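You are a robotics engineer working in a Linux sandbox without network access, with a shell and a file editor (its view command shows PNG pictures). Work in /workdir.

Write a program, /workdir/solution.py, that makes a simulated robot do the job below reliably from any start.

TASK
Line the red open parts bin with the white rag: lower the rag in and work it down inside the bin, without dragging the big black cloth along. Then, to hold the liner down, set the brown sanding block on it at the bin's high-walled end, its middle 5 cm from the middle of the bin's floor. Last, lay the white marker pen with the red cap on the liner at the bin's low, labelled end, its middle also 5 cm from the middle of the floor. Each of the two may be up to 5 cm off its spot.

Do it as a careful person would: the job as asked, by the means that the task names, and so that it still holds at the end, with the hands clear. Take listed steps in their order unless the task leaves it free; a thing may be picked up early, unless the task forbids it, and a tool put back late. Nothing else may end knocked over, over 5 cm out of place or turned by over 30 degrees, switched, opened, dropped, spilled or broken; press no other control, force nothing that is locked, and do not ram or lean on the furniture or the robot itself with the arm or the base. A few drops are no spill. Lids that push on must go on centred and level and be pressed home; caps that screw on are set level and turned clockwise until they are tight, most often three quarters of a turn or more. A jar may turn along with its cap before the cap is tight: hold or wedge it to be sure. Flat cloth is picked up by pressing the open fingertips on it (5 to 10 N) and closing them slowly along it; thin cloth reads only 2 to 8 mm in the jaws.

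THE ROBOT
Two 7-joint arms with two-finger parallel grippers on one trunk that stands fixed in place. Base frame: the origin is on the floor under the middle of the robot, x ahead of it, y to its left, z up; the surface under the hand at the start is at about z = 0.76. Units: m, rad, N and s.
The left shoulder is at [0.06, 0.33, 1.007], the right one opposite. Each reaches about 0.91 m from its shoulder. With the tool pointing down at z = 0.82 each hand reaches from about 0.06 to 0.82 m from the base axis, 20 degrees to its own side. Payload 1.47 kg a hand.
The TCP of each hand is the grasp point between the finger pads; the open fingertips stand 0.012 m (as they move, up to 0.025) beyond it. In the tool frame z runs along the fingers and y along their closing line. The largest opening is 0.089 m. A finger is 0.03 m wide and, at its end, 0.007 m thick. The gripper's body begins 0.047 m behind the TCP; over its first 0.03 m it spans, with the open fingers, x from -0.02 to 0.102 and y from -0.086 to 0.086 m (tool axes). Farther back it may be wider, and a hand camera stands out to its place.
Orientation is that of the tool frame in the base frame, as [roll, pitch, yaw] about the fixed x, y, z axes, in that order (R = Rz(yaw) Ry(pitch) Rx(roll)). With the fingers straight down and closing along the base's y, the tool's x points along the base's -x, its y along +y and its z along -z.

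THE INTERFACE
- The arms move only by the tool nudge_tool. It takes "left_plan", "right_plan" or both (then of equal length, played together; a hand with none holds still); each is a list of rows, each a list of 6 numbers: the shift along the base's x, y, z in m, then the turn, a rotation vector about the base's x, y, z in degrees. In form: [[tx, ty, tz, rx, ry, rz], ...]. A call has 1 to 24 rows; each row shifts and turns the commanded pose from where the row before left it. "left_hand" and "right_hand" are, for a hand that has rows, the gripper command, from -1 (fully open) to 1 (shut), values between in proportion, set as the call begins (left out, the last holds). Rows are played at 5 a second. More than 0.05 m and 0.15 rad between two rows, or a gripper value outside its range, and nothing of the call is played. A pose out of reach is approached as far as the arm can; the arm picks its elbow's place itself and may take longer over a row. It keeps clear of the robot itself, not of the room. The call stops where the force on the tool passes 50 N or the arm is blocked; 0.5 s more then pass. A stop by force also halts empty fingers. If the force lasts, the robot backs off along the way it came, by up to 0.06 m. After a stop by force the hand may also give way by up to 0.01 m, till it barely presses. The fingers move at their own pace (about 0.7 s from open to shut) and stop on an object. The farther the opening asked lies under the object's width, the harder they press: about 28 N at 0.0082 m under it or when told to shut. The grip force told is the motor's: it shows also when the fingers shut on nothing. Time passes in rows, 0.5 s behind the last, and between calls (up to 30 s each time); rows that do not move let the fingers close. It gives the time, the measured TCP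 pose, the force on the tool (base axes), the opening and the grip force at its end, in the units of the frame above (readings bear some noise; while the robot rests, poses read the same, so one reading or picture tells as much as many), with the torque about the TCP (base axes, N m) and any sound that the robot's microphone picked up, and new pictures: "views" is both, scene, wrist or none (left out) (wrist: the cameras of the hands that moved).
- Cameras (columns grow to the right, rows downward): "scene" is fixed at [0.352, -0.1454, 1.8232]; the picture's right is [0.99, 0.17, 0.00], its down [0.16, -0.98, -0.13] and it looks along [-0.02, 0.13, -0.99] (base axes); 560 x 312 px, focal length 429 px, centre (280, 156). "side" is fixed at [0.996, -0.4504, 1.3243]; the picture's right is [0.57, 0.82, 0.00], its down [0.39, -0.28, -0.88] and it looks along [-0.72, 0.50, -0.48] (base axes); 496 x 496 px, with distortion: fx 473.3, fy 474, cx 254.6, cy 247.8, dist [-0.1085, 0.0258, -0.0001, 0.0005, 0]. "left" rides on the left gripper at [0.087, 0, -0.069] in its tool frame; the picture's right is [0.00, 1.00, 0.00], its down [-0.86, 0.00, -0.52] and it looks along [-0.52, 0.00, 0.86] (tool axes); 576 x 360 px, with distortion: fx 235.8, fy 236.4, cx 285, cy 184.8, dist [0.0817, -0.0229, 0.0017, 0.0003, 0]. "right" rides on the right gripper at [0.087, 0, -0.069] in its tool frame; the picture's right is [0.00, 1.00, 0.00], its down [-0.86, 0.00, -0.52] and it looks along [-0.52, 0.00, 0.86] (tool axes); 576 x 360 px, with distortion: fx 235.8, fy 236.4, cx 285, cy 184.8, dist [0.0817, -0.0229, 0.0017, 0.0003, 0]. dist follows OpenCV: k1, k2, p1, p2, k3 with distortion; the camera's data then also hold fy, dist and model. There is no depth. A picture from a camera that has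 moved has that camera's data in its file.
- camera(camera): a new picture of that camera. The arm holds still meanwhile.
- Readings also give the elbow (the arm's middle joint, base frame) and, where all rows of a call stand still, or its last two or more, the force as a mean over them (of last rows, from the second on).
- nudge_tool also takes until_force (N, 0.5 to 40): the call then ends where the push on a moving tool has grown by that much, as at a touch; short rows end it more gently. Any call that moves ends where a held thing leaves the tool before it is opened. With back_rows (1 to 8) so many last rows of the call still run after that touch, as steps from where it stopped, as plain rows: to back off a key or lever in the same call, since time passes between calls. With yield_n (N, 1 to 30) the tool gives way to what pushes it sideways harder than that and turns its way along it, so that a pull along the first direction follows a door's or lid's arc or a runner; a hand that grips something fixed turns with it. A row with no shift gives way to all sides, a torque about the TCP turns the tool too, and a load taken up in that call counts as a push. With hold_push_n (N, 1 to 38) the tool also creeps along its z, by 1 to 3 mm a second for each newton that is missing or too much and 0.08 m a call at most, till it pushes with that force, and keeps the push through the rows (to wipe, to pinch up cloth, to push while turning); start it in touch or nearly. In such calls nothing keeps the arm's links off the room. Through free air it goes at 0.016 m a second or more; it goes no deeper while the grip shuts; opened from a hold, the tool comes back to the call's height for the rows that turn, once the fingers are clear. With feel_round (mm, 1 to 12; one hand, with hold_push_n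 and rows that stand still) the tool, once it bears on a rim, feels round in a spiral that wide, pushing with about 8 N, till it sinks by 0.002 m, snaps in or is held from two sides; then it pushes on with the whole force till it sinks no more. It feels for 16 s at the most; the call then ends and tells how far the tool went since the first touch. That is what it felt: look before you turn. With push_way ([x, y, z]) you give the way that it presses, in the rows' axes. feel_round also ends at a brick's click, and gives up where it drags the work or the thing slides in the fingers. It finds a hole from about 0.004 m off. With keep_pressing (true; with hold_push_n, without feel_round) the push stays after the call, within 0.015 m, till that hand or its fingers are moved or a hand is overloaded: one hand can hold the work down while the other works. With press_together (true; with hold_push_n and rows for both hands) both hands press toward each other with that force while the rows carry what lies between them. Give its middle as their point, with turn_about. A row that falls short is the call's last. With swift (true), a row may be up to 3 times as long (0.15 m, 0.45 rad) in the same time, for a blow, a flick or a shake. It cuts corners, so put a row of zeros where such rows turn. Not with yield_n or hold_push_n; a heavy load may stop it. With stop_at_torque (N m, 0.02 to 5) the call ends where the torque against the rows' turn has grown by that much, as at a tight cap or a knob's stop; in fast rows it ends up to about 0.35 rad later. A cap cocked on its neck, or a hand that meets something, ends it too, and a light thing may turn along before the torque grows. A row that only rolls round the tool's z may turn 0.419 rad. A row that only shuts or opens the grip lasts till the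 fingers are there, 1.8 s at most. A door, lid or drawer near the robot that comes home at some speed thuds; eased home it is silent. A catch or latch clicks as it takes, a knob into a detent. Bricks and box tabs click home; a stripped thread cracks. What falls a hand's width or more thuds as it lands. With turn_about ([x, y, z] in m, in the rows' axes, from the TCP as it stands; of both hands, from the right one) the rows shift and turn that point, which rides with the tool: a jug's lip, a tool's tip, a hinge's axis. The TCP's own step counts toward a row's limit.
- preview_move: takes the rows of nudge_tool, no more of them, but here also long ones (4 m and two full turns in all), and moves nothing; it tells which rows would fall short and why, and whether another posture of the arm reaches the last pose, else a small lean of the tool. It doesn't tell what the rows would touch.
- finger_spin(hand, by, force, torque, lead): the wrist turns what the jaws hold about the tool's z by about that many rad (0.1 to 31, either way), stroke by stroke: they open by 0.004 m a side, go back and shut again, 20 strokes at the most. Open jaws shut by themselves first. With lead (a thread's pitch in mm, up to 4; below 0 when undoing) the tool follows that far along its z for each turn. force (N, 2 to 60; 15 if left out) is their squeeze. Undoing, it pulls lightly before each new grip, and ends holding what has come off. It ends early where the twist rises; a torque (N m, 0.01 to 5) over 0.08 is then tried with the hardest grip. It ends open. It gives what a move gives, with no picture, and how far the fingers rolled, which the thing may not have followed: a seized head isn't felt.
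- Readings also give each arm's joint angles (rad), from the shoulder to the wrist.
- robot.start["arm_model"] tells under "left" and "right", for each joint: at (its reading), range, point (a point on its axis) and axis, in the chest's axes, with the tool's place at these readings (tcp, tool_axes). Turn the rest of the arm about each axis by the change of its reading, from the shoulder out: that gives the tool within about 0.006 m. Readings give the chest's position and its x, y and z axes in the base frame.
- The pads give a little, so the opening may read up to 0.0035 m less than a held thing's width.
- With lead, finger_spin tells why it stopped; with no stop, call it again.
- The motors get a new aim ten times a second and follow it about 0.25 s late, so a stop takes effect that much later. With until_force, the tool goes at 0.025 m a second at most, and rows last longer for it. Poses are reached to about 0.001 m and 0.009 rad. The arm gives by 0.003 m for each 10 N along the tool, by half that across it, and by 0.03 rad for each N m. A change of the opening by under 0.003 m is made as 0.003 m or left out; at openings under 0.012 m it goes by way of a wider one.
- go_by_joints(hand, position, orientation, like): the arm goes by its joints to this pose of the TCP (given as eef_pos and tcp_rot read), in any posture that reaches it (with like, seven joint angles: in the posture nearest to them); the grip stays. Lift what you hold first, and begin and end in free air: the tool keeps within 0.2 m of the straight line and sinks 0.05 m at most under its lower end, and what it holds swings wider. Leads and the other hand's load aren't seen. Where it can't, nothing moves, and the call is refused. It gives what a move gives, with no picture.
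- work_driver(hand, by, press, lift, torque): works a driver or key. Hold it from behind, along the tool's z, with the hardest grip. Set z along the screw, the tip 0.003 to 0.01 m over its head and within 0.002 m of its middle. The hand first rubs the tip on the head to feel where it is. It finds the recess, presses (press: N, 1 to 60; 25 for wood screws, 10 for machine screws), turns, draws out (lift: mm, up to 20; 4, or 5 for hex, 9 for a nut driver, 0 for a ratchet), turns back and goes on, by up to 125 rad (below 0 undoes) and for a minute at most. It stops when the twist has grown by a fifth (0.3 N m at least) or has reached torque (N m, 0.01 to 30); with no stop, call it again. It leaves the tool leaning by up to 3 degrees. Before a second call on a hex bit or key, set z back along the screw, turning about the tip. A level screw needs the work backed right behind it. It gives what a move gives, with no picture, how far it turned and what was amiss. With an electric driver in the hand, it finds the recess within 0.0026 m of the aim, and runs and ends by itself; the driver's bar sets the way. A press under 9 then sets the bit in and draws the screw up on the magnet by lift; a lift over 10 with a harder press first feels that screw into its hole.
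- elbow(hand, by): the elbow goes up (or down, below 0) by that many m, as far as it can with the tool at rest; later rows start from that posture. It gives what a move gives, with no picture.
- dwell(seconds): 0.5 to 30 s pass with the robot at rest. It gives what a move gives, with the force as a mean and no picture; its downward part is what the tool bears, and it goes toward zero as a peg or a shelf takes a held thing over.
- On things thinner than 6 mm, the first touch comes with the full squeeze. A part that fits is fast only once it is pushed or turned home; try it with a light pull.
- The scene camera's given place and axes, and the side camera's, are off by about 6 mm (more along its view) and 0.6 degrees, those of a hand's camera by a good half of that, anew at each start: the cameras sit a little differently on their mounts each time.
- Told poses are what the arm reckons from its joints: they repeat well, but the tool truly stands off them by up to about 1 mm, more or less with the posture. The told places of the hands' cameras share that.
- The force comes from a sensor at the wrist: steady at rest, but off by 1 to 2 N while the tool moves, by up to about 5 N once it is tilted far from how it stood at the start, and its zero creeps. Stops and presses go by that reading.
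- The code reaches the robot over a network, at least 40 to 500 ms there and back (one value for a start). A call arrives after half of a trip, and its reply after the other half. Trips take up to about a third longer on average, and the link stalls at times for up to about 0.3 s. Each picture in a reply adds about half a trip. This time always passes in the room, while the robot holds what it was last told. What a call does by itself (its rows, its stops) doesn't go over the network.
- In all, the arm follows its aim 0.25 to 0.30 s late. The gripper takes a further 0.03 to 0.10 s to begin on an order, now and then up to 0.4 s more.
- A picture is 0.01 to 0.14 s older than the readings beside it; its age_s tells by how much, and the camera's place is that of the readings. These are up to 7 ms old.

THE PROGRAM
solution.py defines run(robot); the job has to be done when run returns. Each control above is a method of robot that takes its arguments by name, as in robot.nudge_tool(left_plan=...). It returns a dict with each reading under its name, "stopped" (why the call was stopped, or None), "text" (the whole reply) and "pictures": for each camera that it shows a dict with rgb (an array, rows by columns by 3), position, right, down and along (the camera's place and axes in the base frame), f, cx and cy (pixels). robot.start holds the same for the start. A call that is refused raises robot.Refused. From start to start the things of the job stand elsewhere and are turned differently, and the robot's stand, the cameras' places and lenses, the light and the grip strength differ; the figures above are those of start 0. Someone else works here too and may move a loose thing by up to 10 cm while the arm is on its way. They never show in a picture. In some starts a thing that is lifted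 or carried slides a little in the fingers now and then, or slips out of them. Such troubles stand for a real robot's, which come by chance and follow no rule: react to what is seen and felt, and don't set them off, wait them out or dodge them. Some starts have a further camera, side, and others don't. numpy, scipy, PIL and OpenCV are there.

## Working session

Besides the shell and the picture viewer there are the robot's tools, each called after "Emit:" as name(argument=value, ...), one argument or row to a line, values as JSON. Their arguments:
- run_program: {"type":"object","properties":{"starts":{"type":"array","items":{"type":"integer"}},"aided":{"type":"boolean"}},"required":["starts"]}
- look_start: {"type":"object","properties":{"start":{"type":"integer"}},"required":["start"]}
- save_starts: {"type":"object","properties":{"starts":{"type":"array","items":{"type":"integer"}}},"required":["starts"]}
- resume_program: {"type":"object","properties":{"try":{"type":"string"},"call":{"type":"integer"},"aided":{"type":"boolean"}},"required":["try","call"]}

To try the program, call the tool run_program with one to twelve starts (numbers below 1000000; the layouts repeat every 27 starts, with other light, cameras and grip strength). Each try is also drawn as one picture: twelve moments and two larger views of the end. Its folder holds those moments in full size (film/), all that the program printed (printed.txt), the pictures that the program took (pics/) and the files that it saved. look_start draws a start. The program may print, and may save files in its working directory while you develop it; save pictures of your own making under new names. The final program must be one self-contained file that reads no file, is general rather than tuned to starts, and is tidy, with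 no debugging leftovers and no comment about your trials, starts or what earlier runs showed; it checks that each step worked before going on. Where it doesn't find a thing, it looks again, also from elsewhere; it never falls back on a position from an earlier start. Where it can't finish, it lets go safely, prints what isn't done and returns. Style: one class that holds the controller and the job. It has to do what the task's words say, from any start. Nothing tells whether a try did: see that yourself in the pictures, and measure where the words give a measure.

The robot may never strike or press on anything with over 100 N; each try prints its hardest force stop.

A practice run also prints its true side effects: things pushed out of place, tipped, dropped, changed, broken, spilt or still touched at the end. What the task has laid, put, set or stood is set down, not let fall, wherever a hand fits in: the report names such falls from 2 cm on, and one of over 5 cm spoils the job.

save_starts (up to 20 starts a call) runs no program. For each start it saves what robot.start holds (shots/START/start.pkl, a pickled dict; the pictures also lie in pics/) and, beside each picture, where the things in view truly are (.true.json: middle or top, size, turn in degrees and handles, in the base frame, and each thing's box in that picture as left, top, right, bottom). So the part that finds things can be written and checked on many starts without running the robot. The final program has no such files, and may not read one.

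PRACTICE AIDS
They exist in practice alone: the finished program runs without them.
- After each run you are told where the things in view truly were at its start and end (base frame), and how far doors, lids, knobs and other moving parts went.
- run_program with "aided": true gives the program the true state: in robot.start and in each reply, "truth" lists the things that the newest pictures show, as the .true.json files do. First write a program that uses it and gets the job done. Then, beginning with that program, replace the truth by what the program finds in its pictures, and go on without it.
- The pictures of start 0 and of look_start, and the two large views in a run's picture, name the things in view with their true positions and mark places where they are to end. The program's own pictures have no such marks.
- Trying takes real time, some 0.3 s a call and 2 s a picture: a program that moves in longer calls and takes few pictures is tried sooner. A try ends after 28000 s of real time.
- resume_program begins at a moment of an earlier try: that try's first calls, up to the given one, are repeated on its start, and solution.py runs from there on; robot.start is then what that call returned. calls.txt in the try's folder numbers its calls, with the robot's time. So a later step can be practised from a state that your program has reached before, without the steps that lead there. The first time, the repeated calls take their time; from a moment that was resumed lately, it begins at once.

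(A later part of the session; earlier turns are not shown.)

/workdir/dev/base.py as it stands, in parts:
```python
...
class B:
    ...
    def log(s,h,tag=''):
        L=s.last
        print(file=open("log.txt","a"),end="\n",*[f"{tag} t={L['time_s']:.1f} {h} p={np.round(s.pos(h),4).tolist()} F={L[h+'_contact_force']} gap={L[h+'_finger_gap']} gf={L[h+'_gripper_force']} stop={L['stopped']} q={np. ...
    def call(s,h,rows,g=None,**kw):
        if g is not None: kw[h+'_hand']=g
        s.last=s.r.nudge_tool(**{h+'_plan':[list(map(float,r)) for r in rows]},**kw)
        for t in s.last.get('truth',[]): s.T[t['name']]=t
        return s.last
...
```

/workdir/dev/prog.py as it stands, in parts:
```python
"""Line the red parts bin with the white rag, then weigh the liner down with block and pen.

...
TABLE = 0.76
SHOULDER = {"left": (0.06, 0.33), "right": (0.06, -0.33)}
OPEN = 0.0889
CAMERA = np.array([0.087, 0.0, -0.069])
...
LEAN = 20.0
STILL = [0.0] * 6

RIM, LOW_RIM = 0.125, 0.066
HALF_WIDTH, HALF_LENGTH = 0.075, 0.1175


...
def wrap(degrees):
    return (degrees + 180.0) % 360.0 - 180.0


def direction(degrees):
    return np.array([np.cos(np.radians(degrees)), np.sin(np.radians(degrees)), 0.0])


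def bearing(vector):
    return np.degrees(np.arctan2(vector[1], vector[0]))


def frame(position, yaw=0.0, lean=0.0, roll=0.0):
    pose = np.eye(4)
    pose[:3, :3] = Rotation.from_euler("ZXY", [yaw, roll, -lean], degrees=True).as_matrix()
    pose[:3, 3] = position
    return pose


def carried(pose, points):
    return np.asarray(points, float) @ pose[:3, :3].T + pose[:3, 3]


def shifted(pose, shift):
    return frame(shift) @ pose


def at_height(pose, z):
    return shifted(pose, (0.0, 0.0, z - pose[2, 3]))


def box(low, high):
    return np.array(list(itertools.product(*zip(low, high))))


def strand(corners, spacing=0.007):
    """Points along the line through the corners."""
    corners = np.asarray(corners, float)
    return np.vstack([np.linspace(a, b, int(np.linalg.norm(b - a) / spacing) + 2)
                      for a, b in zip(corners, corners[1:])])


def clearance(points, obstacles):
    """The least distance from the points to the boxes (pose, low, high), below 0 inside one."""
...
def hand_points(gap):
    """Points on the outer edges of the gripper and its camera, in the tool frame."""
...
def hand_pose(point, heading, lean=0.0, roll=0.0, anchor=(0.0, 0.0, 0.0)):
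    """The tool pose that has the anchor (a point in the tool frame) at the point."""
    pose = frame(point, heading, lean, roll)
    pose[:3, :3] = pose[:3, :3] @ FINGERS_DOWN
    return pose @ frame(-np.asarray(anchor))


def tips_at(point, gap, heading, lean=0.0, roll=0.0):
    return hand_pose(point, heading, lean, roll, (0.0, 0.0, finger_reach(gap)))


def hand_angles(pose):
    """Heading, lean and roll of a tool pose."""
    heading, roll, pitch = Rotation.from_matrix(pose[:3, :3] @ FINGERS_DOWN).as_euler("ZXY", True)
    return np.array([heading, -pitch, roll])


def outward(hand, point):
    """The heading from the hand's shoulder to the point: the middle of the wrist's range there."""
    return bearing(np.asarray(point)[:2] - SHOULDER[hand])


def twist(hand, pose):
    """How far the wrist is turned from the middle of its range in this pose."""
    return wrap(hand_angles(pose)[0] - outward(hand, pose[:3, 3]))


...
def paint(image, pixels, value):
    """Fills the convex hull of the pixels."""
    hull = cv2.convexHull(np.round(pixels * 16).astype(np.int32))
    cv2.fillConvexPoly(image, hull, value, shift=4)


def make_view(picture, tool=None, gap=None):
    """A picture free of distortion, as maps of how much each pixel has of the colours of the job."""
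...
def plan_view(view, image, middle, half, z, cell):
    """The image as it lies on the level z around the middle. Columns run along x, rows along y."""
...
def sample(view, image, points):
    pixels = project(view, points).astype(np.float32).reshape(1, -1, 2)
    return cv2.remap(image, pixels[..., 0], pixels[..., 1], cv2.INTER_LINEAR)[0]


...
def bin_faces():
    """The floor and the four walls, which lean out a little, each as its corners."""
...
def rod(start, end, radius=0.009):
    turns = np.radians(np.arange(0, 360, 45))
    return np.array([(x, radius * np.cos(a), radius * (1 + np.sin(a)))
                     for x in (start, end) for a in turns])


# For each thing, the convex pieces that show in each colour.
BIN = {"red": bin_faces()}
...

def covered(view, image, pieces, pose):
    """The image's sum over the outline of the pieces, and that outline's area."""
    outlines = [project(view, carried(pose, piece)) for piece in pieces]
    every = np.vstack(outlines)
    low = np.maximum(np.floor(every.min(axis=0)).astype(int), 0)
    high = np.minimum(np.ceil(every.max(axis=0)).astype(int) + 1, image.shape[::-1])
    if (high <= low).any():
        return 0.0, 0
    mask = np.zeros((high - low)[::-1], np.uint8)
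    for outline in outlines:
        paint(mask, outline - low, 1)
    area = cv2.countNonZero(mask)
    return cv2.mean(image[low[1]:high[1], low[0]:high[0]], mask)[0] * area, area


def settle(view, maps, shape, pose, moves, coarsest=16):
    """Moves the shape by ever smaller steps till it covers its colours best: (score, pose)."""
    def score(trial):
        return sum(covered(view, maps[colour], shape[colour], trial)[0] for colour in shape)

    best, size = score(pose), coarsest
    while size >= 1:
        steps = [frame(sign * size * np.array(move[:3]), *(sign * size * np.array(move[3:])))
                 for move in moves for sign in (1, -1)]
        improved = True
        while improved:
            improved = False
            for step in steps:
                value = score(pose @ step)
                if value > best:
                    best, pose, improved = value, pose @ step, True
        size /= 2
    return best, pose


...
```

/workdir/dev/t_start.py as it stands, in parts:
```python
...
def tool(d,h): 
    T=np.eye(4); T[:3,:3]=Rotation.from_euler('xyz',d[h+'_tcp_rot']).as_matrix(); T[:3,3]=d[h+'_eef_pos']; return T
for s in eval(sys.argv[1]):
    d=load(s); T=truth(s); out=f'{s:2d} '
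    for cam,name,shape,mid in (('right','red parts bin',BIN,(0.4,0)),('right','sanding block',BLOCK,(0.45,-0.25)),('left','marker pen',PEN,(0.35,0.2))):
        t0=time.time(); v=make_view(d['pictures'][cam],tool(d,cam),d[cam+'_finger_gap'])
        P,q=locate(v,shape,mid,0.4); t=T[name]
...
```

View /workdir/dev/m.png

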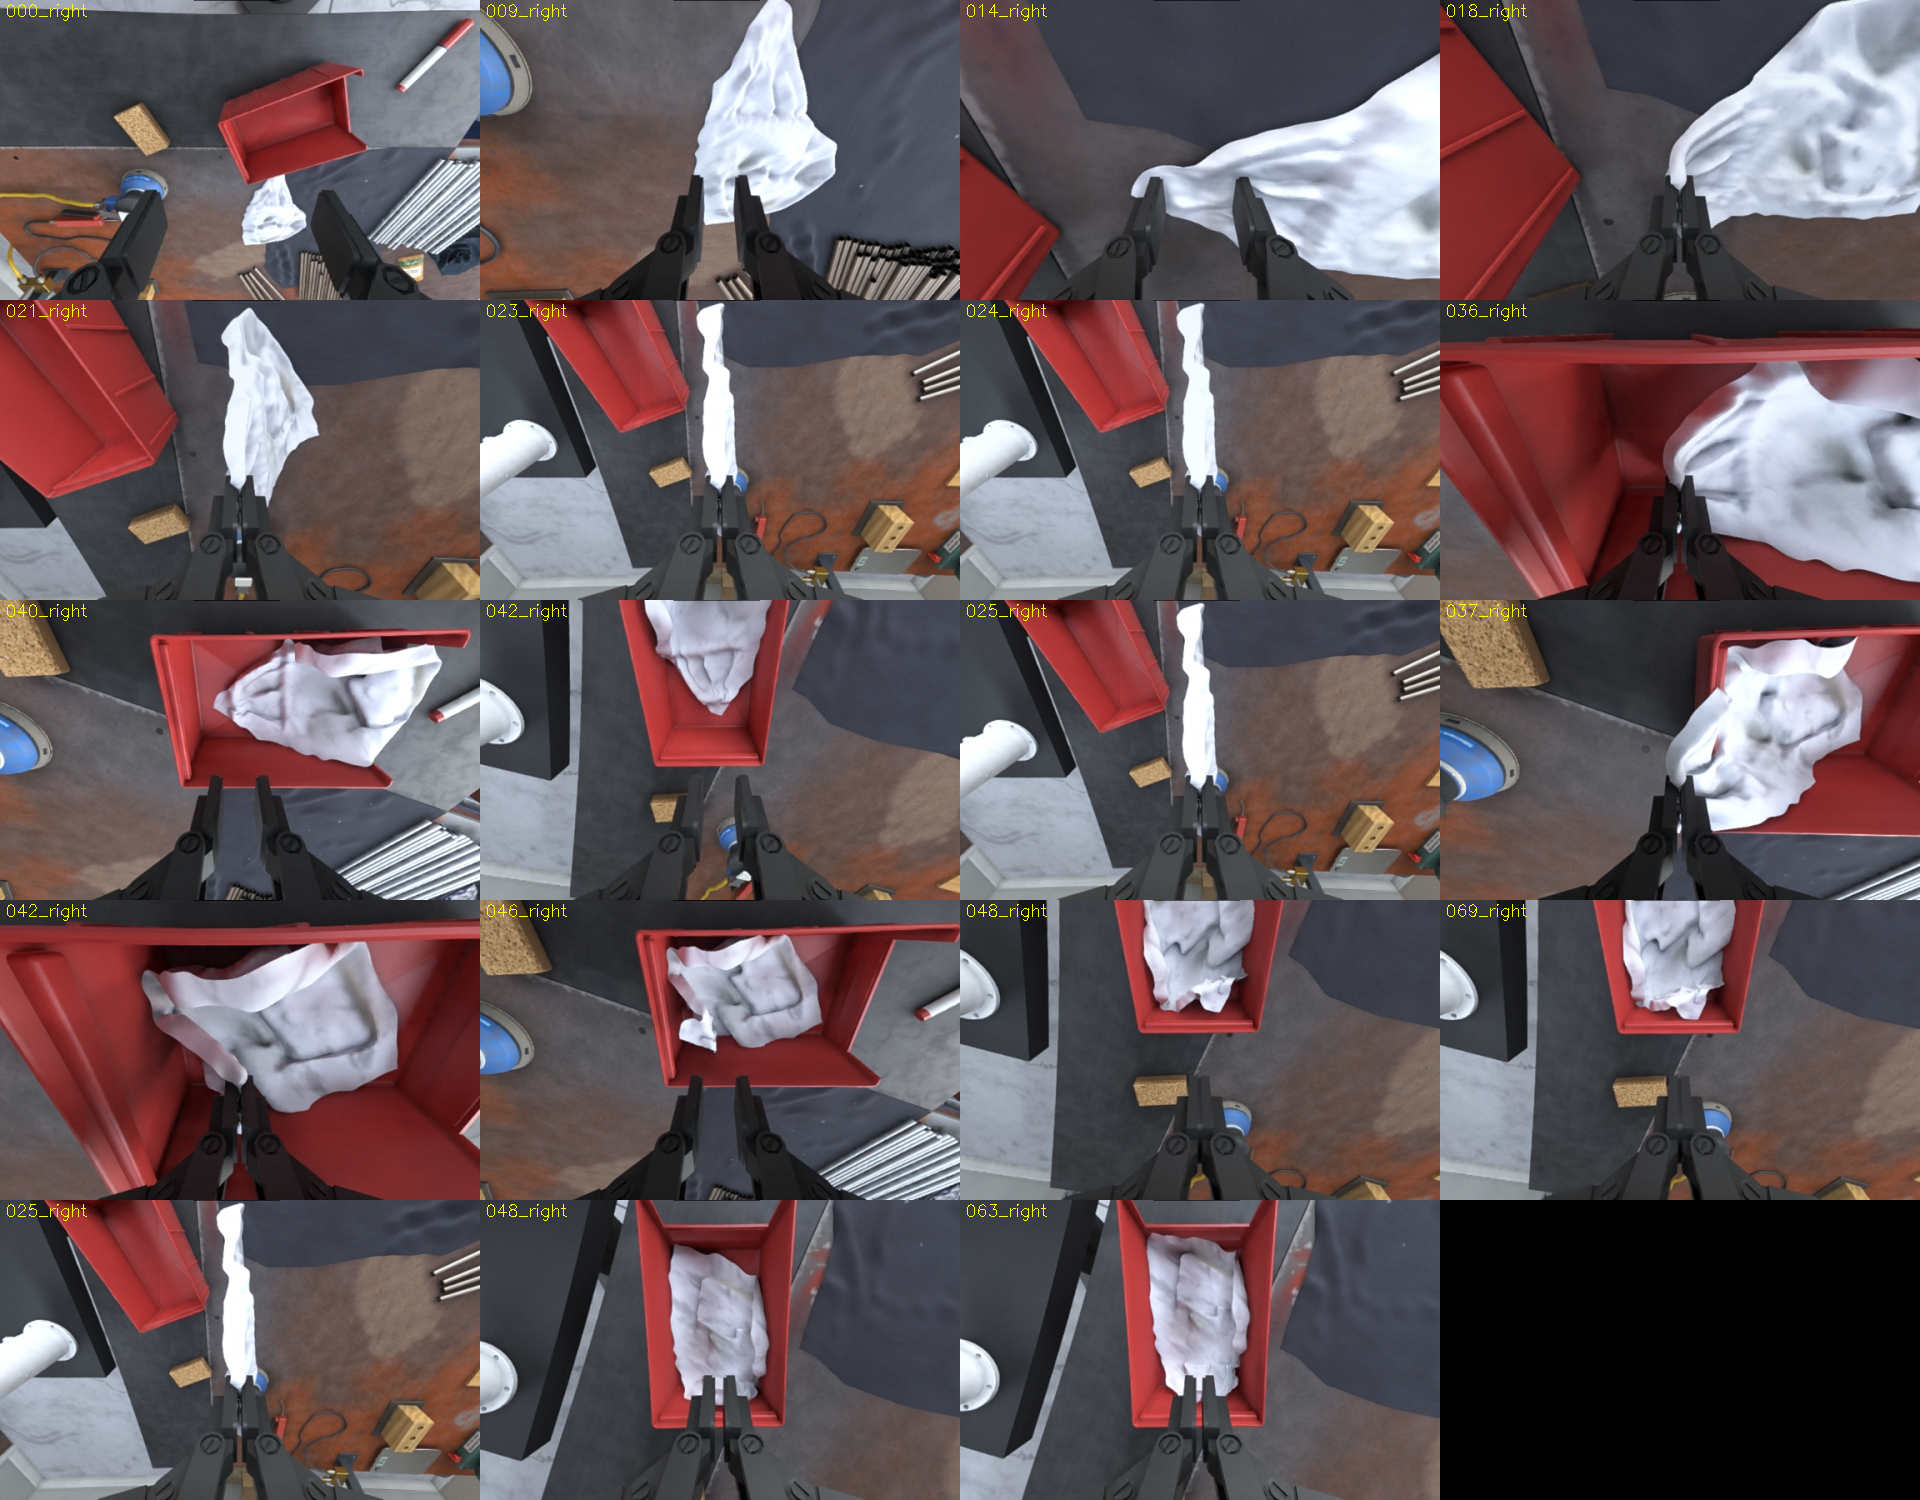

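```bash
cd /workdir; python3 - <<'E'
s=open('dev/prog.py').read()
i=s.index('# For each thing, the convex pieces'); j=s.index('def covered(')
s=s[:i]+'''# For each thing: the convex pieces that show in each colour. For those that go into the bin also
# their size, how far along the bin they belong, and how the fingers take them and let them go.
BIN = {"name": "red bin", "shape": {"red": bin_faces()}}
BLOCK = {"name": "sanding block", "size": np.array([0.11, 0.062, 0.03]), "spot": 0.05,
         "shape": {"cork": [box((-0.055, -0.031, 0.0), (0.055, 0.031, 0.03))]},
         "openings": (0.086, 0.076), "rolls": (0, 8, -8), "hold": (0.025, 0.012), "release": 0.007}
PEN = {"name": "marker pen", "size": np.array([0.135, 0.017, 0.018]), "spot": -0.05,
       "shape": {"red": [rod(0.0155, 0.0675, 0.0095), rod(-0.0675, -0.0595)],
                 "white": [rod(-0.0595, 0.0155)]},
       "openings": (0.05, 0.034), "rolls": (0, 12, -12), "hold": (0.02, 0.0095), "release": 0.011}


def evidence(view, thing):
    """For each colour of the thing: 1 where a pixel has it, -1 where not, 0 where it can't tell."""
    known = view["seen"]
    if thing is BIN:
        known = known * (1 - np.maximum(view["white"], view["cork"]))
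    return {colour: (2 * view[colour] - 1) * known for colour in thing["shape"]}


'''+s[j:]
i=s.index('def settle(')
s=s[:i]+'''def settle(view, maps, thing, pose, moves):
    """Moves the thing by ever smaller steps till it covers its colours best: (score, pose)."""
    def score(trial):
        return sum(covered(view, maps[colour], pieces, trial)[0]
                   for colour, pieces in thing["shape"].items())

    best = score(pose)
    for size in (16, 8, 4, 2, 1):
        steps = [frame(step[:3], *step[3:]) for step in size * np.vstack([moves, -moves])]
        improved = True
        while improved:
            improved = False
            for step in steps:
                value = score(pose @ step)
                if value > best:
                    best, pose, improved = value, pose @ step, True
    return best, pose


# The finest steps (x, y, z, yaw, lean) of a thing that lies on a level, and of one in the fingers.
ON_LEVEL = np.array([(5, 0, 0, 0), (0, 5, 0, 0), (0, 0, 0, 3), (0, 3, 0, 3), (0, 3, 0, -3),
                     (5, 0, 0, 3), (5, 0, 0, -3)]) * (1e-4, 1e-4, 1e-4, 0.1)
IN_FINGERS = np.array([(5, 0, 0, 0, 0), (0, 0, 5, 0, 0), (0, 3, 0, 0, 0),
                       (0, 0, 0, 2, 0)]) * (1e-4, 1e-4, 1e-4, 0.1, 0.1)


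def likely_poses(view, maps, thing, middle, half):
    """The poses around the middle where the thing, seen from above, suits the picture best."""
    shape = thing["shape"]
    corners = np.vstack(list(itertools.chain(*shape.values())))
    cell, contrast = (0.008, 0.2) if thing is BIN else (0.003, 0.7)
    reach = int(np.linalg.norm(corners[:, :2], axis=1).max() / cell) + 6
    level = middle[2] + 0.75 * corners[:, 2].max()
    plans = {colour: plan_view(view, maps[colour], middle, half, level, cell) for colour in shape}
    found = []
    for yaw in range(0, 360 if thing is PEN else 180, 10):
        response = 0.0
        for colour, (plan, ground) in plans.items():
            inside = np.zeros((2 * reach + 1,) * 2, np.uint8)
            for piece in shape[colour]:
                paint(inside, carried(frame((0, 0, 0), yaw), piece)[:, :2] / cell + reach, 1)
            ring = cv2.dilate(inside, np.ones((9, 9))) - cv2.dilate(inside, np.ones((3, 3)))
            kernel = inside / inside.sum() - contrast * ring / ring.sum()
            response = response + cv2.filter2D(plan, -1, kernel, borderType=cv2.BORDER_CONSTANT)
        peak = np.unravel_index(np.argmax(response), response.shape)
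        found.append((response[peak], frame((*ground[peak][:2], middle[2]), yaw)))
    found.sort(key=lambda item: -item[0])
    return [pose for _, pose in found[:3]]


def match(view, maps, thing, pose):
    """How the picture bears a pose out: the thing's share in sight, its colour on and around it."""
    sight, on, around = [], [], []
    for colour, pieces in thing["shape"].items():
        points = carried(pose, np.vstack([strand(piece) for piece in pieces]))
        sight.append(sample(view, view["seen"], points).mean())
        total, _ = covered(view, maps[colour], pieces, pose)
        weight, _ = covered(view, np.abs(maps[colour]), pieces, pose)
        on.append(0.5 + 0.5 * total / max(weight, 1.0))
        grown = [np.vstack([piece + shift for shift in box((-0.012, -0.012, 0), (0.012, 0.012, 0))])
                 for piece in pieces]
        inner, inner_area = covered(view, view[colour], pieces, pose)
        outer, outer_area = covered(view, view[colour], grown, pose)
        around.append((outer - inner) / max(outer_area - inner_area, 1))
    return min(sight), min(on), around[0]


def locate(view, thing, middle, half):
    """The pose of the thing within half of the middle and on its level, or None."""
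    maps = evidence(view, thing)
    poses = likely_poses(view, maps, thing, middle, half)
    if thing is BIN:
        poses += [pose @ frame((0, 0, 0), 180) for pose in poses]
    fits = [settle(view, maps, thing, pose, ON_LEVEL) for pose in poses]
    pose = max(fits, key=lambda fit: fit[0])[1]
    sight, on, around = match(view, maps, thing, pose)
    return pose if sight > 0.6 and on > (0.85 if thing is BIN else 0.65) and around < 0.35 else None


def apart(a, b):
    """The level distance between two poses."""
    return np.linalg.norm(a[:2, 3] - b[:2, 3])


def solid(thing, pose):
    """The thing as an obstacle that reaches down to the table."""
    length, width, height = thing["size"]
    return pose, (-length / 2, -width / 2, -1.0), (length / 2, width / 2, height)


def bin_walls(pose):
    """What is in the way of a hand that works inside the bin."""
    x, y, post = HALF_WIDTH - 0.005, HALF_LENGTH - 0.0065, HALF_WIDTH - 0.014
    return [(pose, low, high) for low, high in (
        ((x, -0.2, -1), (0.2, 0.2, RIM)), ((-0.2, -0.2, -1), (-x, 0.2, RIM)),
        ((-x, y, -1), (x, 0.3, RIM)), ((-x, -0.3, -1), (x, -y, LOW_RIM)),
        ((post, -0.2, -1), (0.2, -y, RIM)), ((-0.2, -0.2, -1), (-post, -y, RIM)))]


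def sander(view, middle):
    """The blue air sander as obstacles (its pad and its top), if it stands near the middle."""
    plan, ground = plan_view(view, view["blue"] * view["seen"], middle, 0.25, TABLE + 0.04, 0.004)
    count, labels, stats, _ = cv2.connectedComponentsWithStats((plan > 0.5).astype(np.uint8))
    if count < 2 or stats[1:, cv2.CC_STAT_AREA].max() < 60:
        return []
    points = ground[labels == 1 + np.argmax(stats[1:, cv2.CC_STAT_AREA])][:, :2]
    centre, _ = cv2.minEnclosingCircle(points.astype(np.float32))
    pose = frame((*centre, TABLE), bearing(np.subtract(middle[:2], centre)))
    return [(pose, (-0.07, -0.05, -1), (0.07, 0.05, 0.04)),
            (pose, (-0.045, -0.04, -1), (0.045, 0.04, 0.11))]


# ---------------------------------------------------------------- the controller and the job

class BinLiner:
    """Does the job. A step that can't be finished raises RuntimeError."""

    def __init__(self, robot):
        self.robot = robot
        self.state = robot.start
        self.seen = {}
        self.view = None

    # -- readings and motion

    def tool(self, hand):
        pose = frame(self.state[hand + "_eef_pos"])
        pose[:3, :3] = Rotation.from_euler("xyz", self.state[hand + "_tcp_rot"]).as_matrix()
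        return pose

    def gap(self, hand):
        return self.state[hand + "_finger_gap"]

    def play(self, hand, rows, gap=None, **options):
        """Plays the rows, with the fingers going to the gap. False if that was stopped."""
        if gap is not None:
            options[hand + "_hand"] = float(np.clip(1 - 2 * gap / OPEN, -1, 1))
        for first in range(0, len(rows), 24):
            options[hand + "_plan"] = rows[first:first + 24]
            self.state = self.robot.nudge_tool(**options)
            if self.state["stopped"]:
                return False
        return True

    def rows(self, hand, goals, step, turn):
        """Rows through the goals. The wrist turns the way that keeps it within its range."""
        pose = self.tool(hand)
        angles = hand_angles(pose)
        wrist = np.degrees(self.state[hand + "_joint angles"][6]) * (1 if hand == "left" else -1)
        expected = outward(hand, pose[:3, 3]) + wrist
        angles[0] = expected + wrap(angles[0] - expected)
        rows = []
        for goal in goals:
            end = hand_angles(goal)
            end[0] = outward(hand, goal[:3, 3]) + twist(hand, goal)
            count = 1 + int(max(np.linalg.norm(goal[:3, 3] - pose[:3, 3]) / step,
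                                np.abs(end - angles).sum() / turn))
            for point, between in zip(np.linspace(pose[:3, 3], goal[:3, 3], count + 1)[1:],
                                      np.linspace(angles, end, count + 1)[1:]):
                after = hand_pose(point, *between)
                rotation = Rotation.from_matrix(after[:3, :3] @ pose[:3, :3].T).as_rotvec(True)
                rows.append([float(value) for value in (*(point - pose[:3, 3]), *rotation)])
                pose = after
            angles = end
        return rows

    def move(self, hand, *goals, step=0.04, gap=None):
        return self.play(hand, self.rows(hand, goals, step, 8.0) + [STILL], gap)

    def creep(self, hand, goal, force):
        """Goes slowly toward the goal. False if the tool met that force on the way."""
        return self.play(hand, self.rows(hand, [goal], 0.005, 2.0), until_force=force)

    def reaches(self, hand, *goals):
        rows = self.rows(hand, goals, 0.25, 60.0)
        return "fall short" not in self.robot.preview_move(**{hand + "_plan": rows})["text"]

    def route(self, hand, goal):
        """Up till the fingers clear everything on the table, then straight to the goal."""
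        here = self.tool(hand)
        return [at_height(here, CLEAR), goal] if here[2, 3] < CLEAR - 0.005 else [goal]

    def travel(self, hand, goal, gap=None, step=0.04):
        """Goes to a goal above the things on the table, with the other hand out of the way."""
        self.park("left" if hand == "right" else "right")
        *rise, goal = self.route(hand, goal)
        if rise and not self.move(hand, *rise, step=0.02):
            return False
        return self.move(hand, goal, step=step, gap=gap)

    def park(self, hand):
        side = 1 if hand == "left" else -1
        rest = hand_pose((0.32, 0.52 * side, 1.12), 0.0, LEAN)
        if apart(self.tool(hand), rest) > 0.03:
            self.move(hand, *self.route(hand, rest))

    def grip(self, hand, gap, **options):
        self.play(hand, [STILL] * 2, gap, **options)

    def nearer_hand(self, point):
        return min(SHOULDER, key=lambda hand: np.linalg.norm(np.subtract(point[:2], SHOULDER[hand])))

    # -- looking

    def look(self, camera):
        picture = self.robot.camera(camera=camera)["pictures"][camera]
        fingers = (self.tool(camera), self.gap(camera)) if camera in SHOULDER else ()
        self.view = make_view(picture, *fingers)
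        return self.view

    def look_at(self, hand, point, distance, headings=None, leans=(LEAN, 35, 50)):
        """A view of the point from that far away, with the fingers beside it in the picture."""
        anchor = CAMERA + distance * np.array([-np.sin(0.33), 0.0, np.cos(0.33)])
        ahead = outward(hand, point)
        if headings is None:
            headings = [ahead + np.clip(twist(hand, self.tool(hand)), -120, 120)]
        for lean, heading in itertools.product(leans, [*headings, ahead]):
            pose = hand_pose(point, heading, lean, anchor=anchor)
            if abs(twist(hand, pose)) < MOST_TWIST and self.reaches(hand, *self.route(hand, pose)):
                self.travel(hand, pose, OPEN)
                break
        return self.look(hand)

    def searching_views(self, hand):
        """One view after another of the work place, each with the middle of what it shows."""
        middle = np.array([0.5, 0.0, TABLE])
        for camera in (hand, "scene", "side"):
            if camera in self.robot.start["pictures"]:
                yield self.look(camera), middle
        for x, y in ((0.4, 0.0), (0.4, 0.3), (0.4, -0.3), (0.7, -0.3), (0.7, 0.1), (0.25, 0.0)):
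            point = np.array([x, y, TABLE])
            yield self.look_at(self.nearer_hand(point), point, 0.5), point

    def in_bin(self, point):
        if BIN["name"] not in self.seen:
            return False
        x, y, _ = carried(np.linalg.inv(self.bin), point)
        return abs(x) < HALF_WIDTH and abs(y) < HALF_LENGTH

    def spot(self, view, thing, middle, half):
        """Finds the thing in the view, around the middle, and keeps its pose in mind."""
        level = FLOOR if thing is not BIN and self.in_bin(middle) else TABLE
        pose = locate(view, thing, (*middle[:2], level), half)
        if pose is not None:
            self.seen[thing["name"]] = pose
        return pose

    def guesses(self, thing, hand):
        if thing["name"] in self.seen:
            yield self.seen[thing["name"]]
        for view, middle in self.searching_views(hand):
            pose = self.spot(view, thing, middle, 0.5)
            if pose is not None:
                yield pose

    def find(self, thing, hand):
        """Finds the thing and measures its pose from straight above: (hand that looked, pose)."""
        for guess in self.guesses(thing, hand):
            for _ in range(3):
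                point = guess[:3, 3]
                if thing is not BIN:
                    hand = self.nearer_hand(point)
                pose = self.spot(self.look_at(hand, point, 0.37), thing, point, 0.2)
                if pose is None:
                    break
                if apart(pose, guess) < 0.04:
                    return hand, pose
                guess = pose
        raise RuntimeError(f"the {thing['name']} is nowhere to be seen")

    @property
    def bin(self):
        return self.seen[BIN["name"]]

    def bin_stayed(self, view):
        """Measures the bin anew in the view. False if it isn't where it was."""
        before = self.bin
        pose = self.spot(view, BIN, before[:3, 3], 0.25)
        return (pose is not None and apart(pose, before) < 0.015
                and abs(wrap(bearing(pose[:3, 0]) - bearing(before[:3, 0]))) < 8)

    def obstacles(self, point, but=None):
        """What a hand that works at the point has to keep clear of."""
        outside = [(self.bin, (-HALF_WIDTH, -HALF_LENGTH, -1), (HALF_WIDTH, HALF_LENGTH, RIM))]
        others = [solid(thing, self.seen[thing["name"]]) for thing in (BLOCK, PEN)
                  if thing is not but and thing["name"] in self.seen]
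        return others + (bin_walls(self.bin) if self.in_bin(point) else outside)

    def best(self, hand, options):
        """The best of the options (merit, tool pose, ...) that the arm reaches from above."""
        options = [option for option in options if abs(twist(hand, option[1])) < 170]
        options.sort(key=lambda option: max(abs(twist(hand, option[1])) - 120, 0) * 2e-4 - option[0])
        failed = []
        for option in options:
            angles = hand_angles(option[1])
            if any(np.abs(wrap(angles - other)).max() < 9 for other in failed):
                continue
            if self.reaches(hand, *self.route(hand, at_height(option[1], CLEAR)), option[1]):
                return option
            failed.append(angles)
        return None

    # -- block and pen

    def plan_grasp(self, hand, thing, pose, hazards):
        """(merit, tool pose, opening, the thing's pose in the tool frame) or None."""
        obstacles = self.obstacles(pose[:3, 3], thing) + hazards
        (along, height), width = thing["hold"], thing["size"][1]
        options = []
        for end, gap, roll in itertools.product((0, 180), thing["openings"], thing["rolls"]):
            heading = bearing(pose[:3, 0]) + end
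            point = pose[:3, 3] + along * direction(heading) + (0, 0, height)
            raised = point + (0, 0, gap / 2 * np.sin(np.radians(abs(roll))))
            tool = tips_at(raised, width, heading, LEAN, roll)
            room = clearance(carried(tool, hand_points(gap)), obstacles)
            merit = min(room, 0.015) + 0.2 * gap - 3e-4 * abs(roll)
            if room > 0.001:
                held = np.linalg.inv(tips_at(point, width, heading, LEAN)) @ pose
                options.append((merit, tool, gap, held))
        return self.best(hand, options)

    def holds(self, hand, thing):
        return abs(self.gap(hand) - thing["size"][1]) < 0.008

    def pick(self, thing, hand):
        """One try to lift the thing: (hand, its pose in the tool frame), or None."""
        hand, pose = self.find(thing, hand)
        hazards = sander(self.view, pose[:3, 3])
        self.bin_stayed(self.view)
        for height in (CLEAR, pose[2, 3] + 0.09, None):
            plan = self.plan_grasp(hand, thing, pose, hazards)
            if plan is None:
                raise RuntimeError(f"there is no room to take hold of the {thing['name']}")
            _, tool, gap, held = plan
            if np.abs(wrap(hand_angles(tool) - hand_angles(self.tool(hand)))).max() > 30 \\
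                    or height == CLEAR:
                self.travel(hand, at_height(tool, CLEAR), gap)
            if height is None:
                break
            if not self.creep(hand, at_height(tool, height), 5):
                return None
            before, pose = pose, self.spot(self.look(hand), thing, pose[:3, 3], 0.12)
            if pose is None or apart(pose, before) > 0.015:
                return None
        self.move(hand, at_height(tool, self.tool(hand)[2, 3]), step=0.01, gap=gap)
        self.creep(hand, tool, 4)
        if self.tool(hand)[2, 3] > tool[2, 3] + 0.006:
            return None
        self.grip(hand, 0.0)
        if self.holds(hand, thing):
            self.move(hand, at_height(self.tool(hand), CLEAR), step=0.02)
        if self.holds(hand, thing):
            return hand, held
        self.grip(hand, gap)
        return None

    def plan_setting(self, hand, thing, held, margin):
        """(merit, tool pose, the thing's pose) for setting the thing down near its spot, or None.

        The gripper only fits between the walls when it is turned about half way across the bin.
        """
        obstacles = self.obstacles(self.bin[:3, 3], thing)
        gripper = hand_points(self.gap(hand) + thing["release"])
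        outline = strand(box(*solid(thing, None)[1:]) * (1, 1, 0))
        facing = 0 if held[0, 0] > 0 else 180
        options = []
        for turn, slant, x, back in itertools.product(
                (0, 180), (38, 43, 48, 132, 137, 142), (-0.008, -0.004, 0, 0.004, 0.008),
                (-0.005, 0.0, 0.005, 0.01, 0.015, 0.02, 0.03)):
            y = thing["spot"] - back * np.sign(thing["spot"])
            pose = self.bin @ frame((x, y, FLOOR - TABLE), turn + slant + facing)
            tool = pose @ np.linalg.inv(held)
            room = min(clearance(carried(tool, gripper), obstacles),
                       clearance(carried(pose, outline), obstacles) + 0.002)
            if room > 0:
                options.append((min(room, margin) - 0.15 * np.hypot(x, back), tool, pose))
        return self.best(hand, options)

    def in_fingers(self, hand, thing, held):
        """The thing's pose in the tool frame as the last view shows it."""
        tool = self.tool(hand)
        pose = settle(self.view, evidence(self.view, thing), thing, tool @ held, IN_FINGERS)[1]
        return np.linalg.inv(tool) @ pose

    def set_down(self, hand, thing, held):
        """Sets the held thing down on its spot in the bin. False if it left the fingers."""
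        margin = 0.01
        for _ in range(6):
            for looked in (False, True):
                plan = self.plan_setting(hand, thing, held, margin)
                if plan is None:
                    raise RuntimeError(f"there is no room in the bin for the {thing['name']}")
                _, tool, pose = plan
                self.travel(hand, at_height(tool, CLEAR), step=0.03)
                if not self.holds(hand, thing):
                    return False
                if not looked:
                    stayed = self.bin_stayed(self.look(hand))
                    held = self.in_fingers(hand, thing, held)
            if not stayed:
                continue
            self.creep(hand, shifted(tool, (0, 0, -0.015)), 3.5)
            if not self.holds(hand, thing):
                return False
            if self.tool(hand)[2, 3] < tool[2, 3] + 0.025:
                self.seen[thing["name"]] = pose
                self.grip(hand, self.gap(hand) + thing["release"])
                self.move(hand, at_height(self.tool(hand), CLEAR), step=0.015)
                return True
            margin += 0.004
        raise RuntimeError(f"the {thing['name']} doesn't go down into the bin")

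    def off_spot(self, thing, hand):
        """How far the thing lies from its spot in the bin, or None if it isn't seen there."""
        spot = self.bin @ frame((0, thing["spot"], 0))
        view = self.look_at(hand, spot[:3, 3], 0.3)
        self.bin_stayed(view)
        spot = self.bin @ frame((0, thing["spot"], 0))
        pose = self.spot(view, thing, spot[:3, 3], 0.13)
        return None if pose is None else apart(pose, spot)

    def put_in(self, thing, hand):
        for _ in range(8):
            taken = self.pick(thing, hand)
            if taken is None:
                continue
            hand, held = taken
            if not self.set_down(hand, thing, held):
                self.seen[thing["name"]] = at_height(self.tool(hand) @ held, TABLE)
                continue
            off = self.off_spot(thing, hand)
            if off is not None and off < 0.04:
                print(f"The {thing['name']} lies {off * 100:.1f} cm from its spot.")
                return
        raise RuntimeError(f"the {thing['name']} won't stay on its spot")
'''
s=s.replace('''STILL = [0.0] * 6
''','''STILL = [0.0] * 6
MOST_TWIST = 150.0
CLEAR = TABLE + 0.19
FLOOR = TABLE + 0.007
''')
open('dev/prog.py','w').write(s)
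E
cat > dev/harness.py <<'E'
"""dev harness: logs the program's estimates against the truth (aided runs only)"""
import sys,time; sys.path.insert(0,'/workdir/dev')
import prog
from prog import *
NAMES={'red bin':'red parts bin','sanding block':'sanding block','marker pen':'marker pen'}
class Spy:
    def __init__(s,r): s._r=r; s.start=r.start; s.Refused=r.Refused; s.T={t['name']:t for t in r.start.get('truth',[])}; s.fresh=set(); s.n=0; s.t=0
    def __getattr__(s,k):
        f=getattr(s._r,k)
        def g(**kw):
            out=f(**kw); s.n+=1; s.t=out.get('time_s',s.t)
            if out.get('truth'):
                s.fresh={t['name'] for t in out['truth']}
                for t in out['truth']:
                    o=s.T.get(t['name'])
                    if o and 'centre' in t and t['name'] in NAMES.values() and np.linalg.norm(np.subtract(o['centre'],t['centre']))>0.008: log('  truth',t['name'],o['centre'],o.get('yaw'),'->',t['centre'],t.get('yaw'),t.get('tilt'))
                    s.T[t['name']]=t
            if k=='nudge_tool':
                h='left' if 'left_plan' in kw else 'right'
                log(f"#{s.n} t={s.t:.1f} {h[0]} rows={len(kw[h+'_plan'])}",{a:b for a,b in kw.items() if 'plan' not in a},out[h+'_eef_pos'],'F',out[h+'_contact_force'],'gap',out[h+'_finger_gap'],'J7',out[h+'_joint angles'][6],(out['stopped'] or '')[:90])
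            if k=='preview_move' and 'fall short' in out['text']: log('  preview:',out['text'][:260].replace('\n',' '))
            if k=='camera': log(f'#{s.n} camera',kw['camera'])
            return out
        return g
def log(*a): print(*a,file=open('log.txt','a'))
class Dev(BinLiner):
    def __init__(s,r): super().__init__(Spy(r))
    def err(s,thing,P):
        t=s.robot.T.get(NAMES[thing['name']])
        if t is None: return ''
        h=thing['size'][2]/2 if 'size' in thing else 0.062
        e=(carried(P,(0,0,h))-t['centre'])*1000; dy=wrap(bearing(P[:3,0])-t['yaw'])
        if thing is BLOCK: dy=wrap(2*dy)/2
        return f"err {np.round(e,1)} {dy:.1f} tilt {t['tilt']}"+('' if t['name'] in s.robot.fresh else ' (stale)')
    def spot(s,view,thing,middle,half):
        P=super().spot(view,thing,middle,half)
        log('  spot',thing['name'],None if P is None else (np.round(P[:3,3],3),s.err(thing,P),np.round(match(view,evidence(view,thing),thing,P),2)))
        return P
    def in_fingers(s,hand,thing,held):
        H=super().in_fingers(hand,thing,held)
        log('  in_fingers',s.err(thing,s.tool(hand)@held),'->',s.err(thing,s.tool(hand)@H)); return H
    def best(s,hand,options,*a,**k):
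        o=super().best(hand,options,*a,**k)
        log('  best',len(options),None if o is None else (round(o[0],4),np.round(hand_angles(o[1])),round(twist(hand,o[1])),np.round(carried(np.linalg.inv(s.bin),o[-1][:3,3] if np.shape(o[-1])==(4,4) else o[1][:3,3]),3))); return o
E
cat > solution.py <<'E'
import sys; sys.path.insert(0,'/workdir/dev')
from harness import *
def run(robot):
    j=Dev(robot)
    j.find(BIN,'right')
    j.look_at('right',np.array([0.72,-0.05,TABLE]),0.45,[0.0],(35,50))
    j.put_in(BLOCK,'right'); j.put_in(PEN,'left')
    j.park('left'); j.park('right')
E
python3 -c "import sys; sys.path.insert(0,'dev'); import harness"
```

```text
(no output)
```

Emit:
run_program(
  starts=[2,5,26],
  aided=true,
)

```text
start 2: the program crashed; ended at 91 s after 63 calls; force stops 0; side effects: marker is still touched; picture: runs/015_start2/film.png
truly, at the start (base frame, m): white rag middle [0.728, -0.035, 0.771], its own corners [[0.571, -0.034, 0.762], [0.65, -0.093, 0.761], [0.902, -0.116, 0.761], [0.785, 0.069, 0.761]], 90% lying open; red parts bin middle [0.414, 0.066, 0.822], turned -18.0 degrees; sanding block middle [0.456, -0.193, 0.775], turned 7.0 degrees; reject bin top [0.414, 0.066, 0.764], turned -18.0 degrees; marker pen middle [0.446, 0.3, 0.769], turned -93.0 degrees
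truly, at the end (base frame, m): white rag middle [0.728, -0.035, 0.771], its own corners [[0.571, -0.034, 0.762], [0.65, -0.093, 0.761], [0.902, -0.116, 0.761], [0.785, 0.069, 0.761]], 90% lying open; red parts bin middle [0.414, 0.066, 0.823], turned -18.0 degrees; sanding block middle [0.423, 0.098, 0.779], turned 21.0 degrees; reject bin top [0.414, 0.066, 0.764], turned -18.0 degrees; marker pen middle [0.402, 0.015, 0.926], turned 25.0 degrees; sander lever middle [0.63, -0.421, 0.867], turned to -11.0 degrees (shut -11.0, open 1.0); air sander middle [0.63, -0.434, 0.818], turned -90.0 degrees
truly, parts that move: sander lever turns from -11 (shut) to 1 (open) degrees: -11 at the start, -11 to -11 on the way, -11 at the end; sander pad turns from 0 (shut) to 360 (open) degrees: -0 at the start, -0 to -0 on the way, -0 at the end
The sanding block lies 1.3 cm from its spot.
Traceback (most recent call last):
  File "solution.py", line 7, in run
    j.put_in(BLOCK,'right'); j.put_in(PEN,'left')
                             ~~~~~~~~^^^^^^^^^^^^
  File "/workdir/dev/prog.py", line 681, in put_in
    if not self.set_down(hand, thing, held):
           ~~~~~~~~~~~~~^^^^^^^^^^^^^^^^^^^
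  File "/workdir/dev/prog.py", line 645, in set_down
    raise RuntimeError(f"there is no room in the bin for the {thing['name']}")
RuntimeError: there is no room in the bin for the marker pen

start 5: the program crashed; ended at 180 s after 132 calls; force stops 0; side effects: none; picture: runs/015_start5/film.png
truly, at the start (base frame, m): white rag middle [0.728, -0.035, 0.771], its own corners [[0.571, -0.034, 0.762], [0.65, -0.093, 0.761], [0.902, -0.116, 0.761], [0.785, 0.069, 0.761]], 90% lying open; red parts bin middle [0.382, -0.05, 0.822], turned -106.0 degrees; sanding block middle [0.629, -0.283, 0.775], turned -23.0 degrees; reject bin top [0.382, -0.05, 0.764], turned -106.0 degrees; marker pen middle [0.4, 0.119, 0.769], turned 13.0 degrees
truly, at the end (base frame, m): white rag middle [0.728, -0.035, 0.771], its own corners [[0.571, -0.034, 0.762], [0.65, -0.093, 0.761], [0.902, -0.116, 0.761], [0.785, 0.069, 0.761]], 90% lying open; red parts bin middle [0.382, -0.05, 0.823], turned -106.0 degrees; sanding block middle [0.419, -0.059, 0.779], turned 31.0 degrees; reject bin top [0.382, -0.05, 0.764], turned -106.0 degrees; marker pen middle [0.4, 0.119, 0.769], turned 13.0 degrees; air sander middle [0.63, -0.434, 0.818], turned -90.0 degrees; sander pad middle [0.63, -0.41, 0.768], turned to -0.0 degrees (shut 0.0, open 360.0); sander lever middle [0.63, -0.421, 0.867], turned to -11.0 degrees (shut -11.0, open 1.0); used P240 sanding disc middle [0.63, -0.41, 0.76], turned -90.0 degrees
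truly, parts that move: sander lever turns from -11 (shut) to 1 (open) degrees: -11 at the start, -11 to -11 on the way, -11 at the end; sander pad turns from 0 (shut) to 360 (open) degrees: -0 at the start, -0 to -0 on the way, -0 at the end; blow gun trigger turns from 0 (shut) to 15 (open) degrees: -0 at the start, -0 to -0 on the way, -0 at the end
Traceback (most recent call last):
  File "solution.py", line 7, in run
    j.put_in(BLOCK,'right'); j.put_in(PEN,'left')
    ~~~~~~~~^^^^^^^^^^^^^^^
  File "/workdir/dev/prog.py", line 688, in put_in
    raise RuntimeError(f"the {thing['name']} won't stay on its spot")
RuntimeError: the sanding block won't stay on its spot

start 26: the program crashed; ended at 167 s after 116 calls; force stops 0; side effects: none; picture: runs/015_start26/film.png
truly, at the start (base frame, m): white rag middle [0.728, 0.015, 0.771], its own corners [[0.571, 0.016, 0.762], [0.65, -0.043, 0.761], [0.902, -0.066, 0.761], [0.785, 0.119, 0.761]], 90% lying open; red parts bin middle [0.304, 0.107, 0.822], turned 0.0 degrees; sanding block middle [0.37, -0.123, 0.775], turned -29.0 degrees; reject bin top [0.304, 0.107, 0.764], turned 0.0 degrees; marker pen middle [0.378, 0.348, 0.769], turned -135.0 degrees
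truly, at the end (base frame, m): white rag middle [0.728, 0.015, 0.771], its own corners [[0.571, 0.016, 0.762], [0.65, -0.043, 0.761], [0.902, -0.066, 0.761], [0.785, 0.119, 0.761]], 90% lying open; red parts bin middle [0.304, 0.107, 0.822], turned 0.0 degrees; sanding block middle [0.306, 0.143, 0.779], turned -138.0 degrees; reject bin top [0.304, 0.107, 0.764], turned 0.0 degrees; marker pen middle [0.312, 0.058, 0.773], turned -131.0 degrees; sander lever middle [0.63, -0.371, 0.867], turned to -11.0 degrees (shut -11.0, open 1.0)
truly, parts that move: sander lever turns from -11 (shut) to 1 (open) degrees: -11 at the start, -11 to -11 on the way, -11 at the end; sander pad turns from 0 (shut) to 360 (open) degrees: -0 at the start, -0 to -0 on the way, -0 at the end
The sanding block lies 1.3 cm from its spot.
Traceback (most recent call last):
  File "solution.py", line 7, in run
    j.put_in(BLOCK,'right'); j.put_in(PEN,'left')
                             ~~~~~~~~^^^^^^^^^^^^
  File "/workdir/dev/prog.py", line 677, in put_in
    taken = self.pick(thing, hand)
  File "/workdir/dev/prog.py", line 580, in pick
    hand, pose = self.find(thing, hand)
                 ~~~~~~~~~^^^^^^^^^^^^^
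  File "/workdir/dev/prog.py", line 522, in find
    raise RuntimeError(f"the {thing['name']} is nowhere to be seen")
RuntimeError: the marker pen is nowhere to be seen
```

```bash
cd /workdir; ls runs | tail -4
```

```text
014_start1
015_start2
015_start26
015_start5
```

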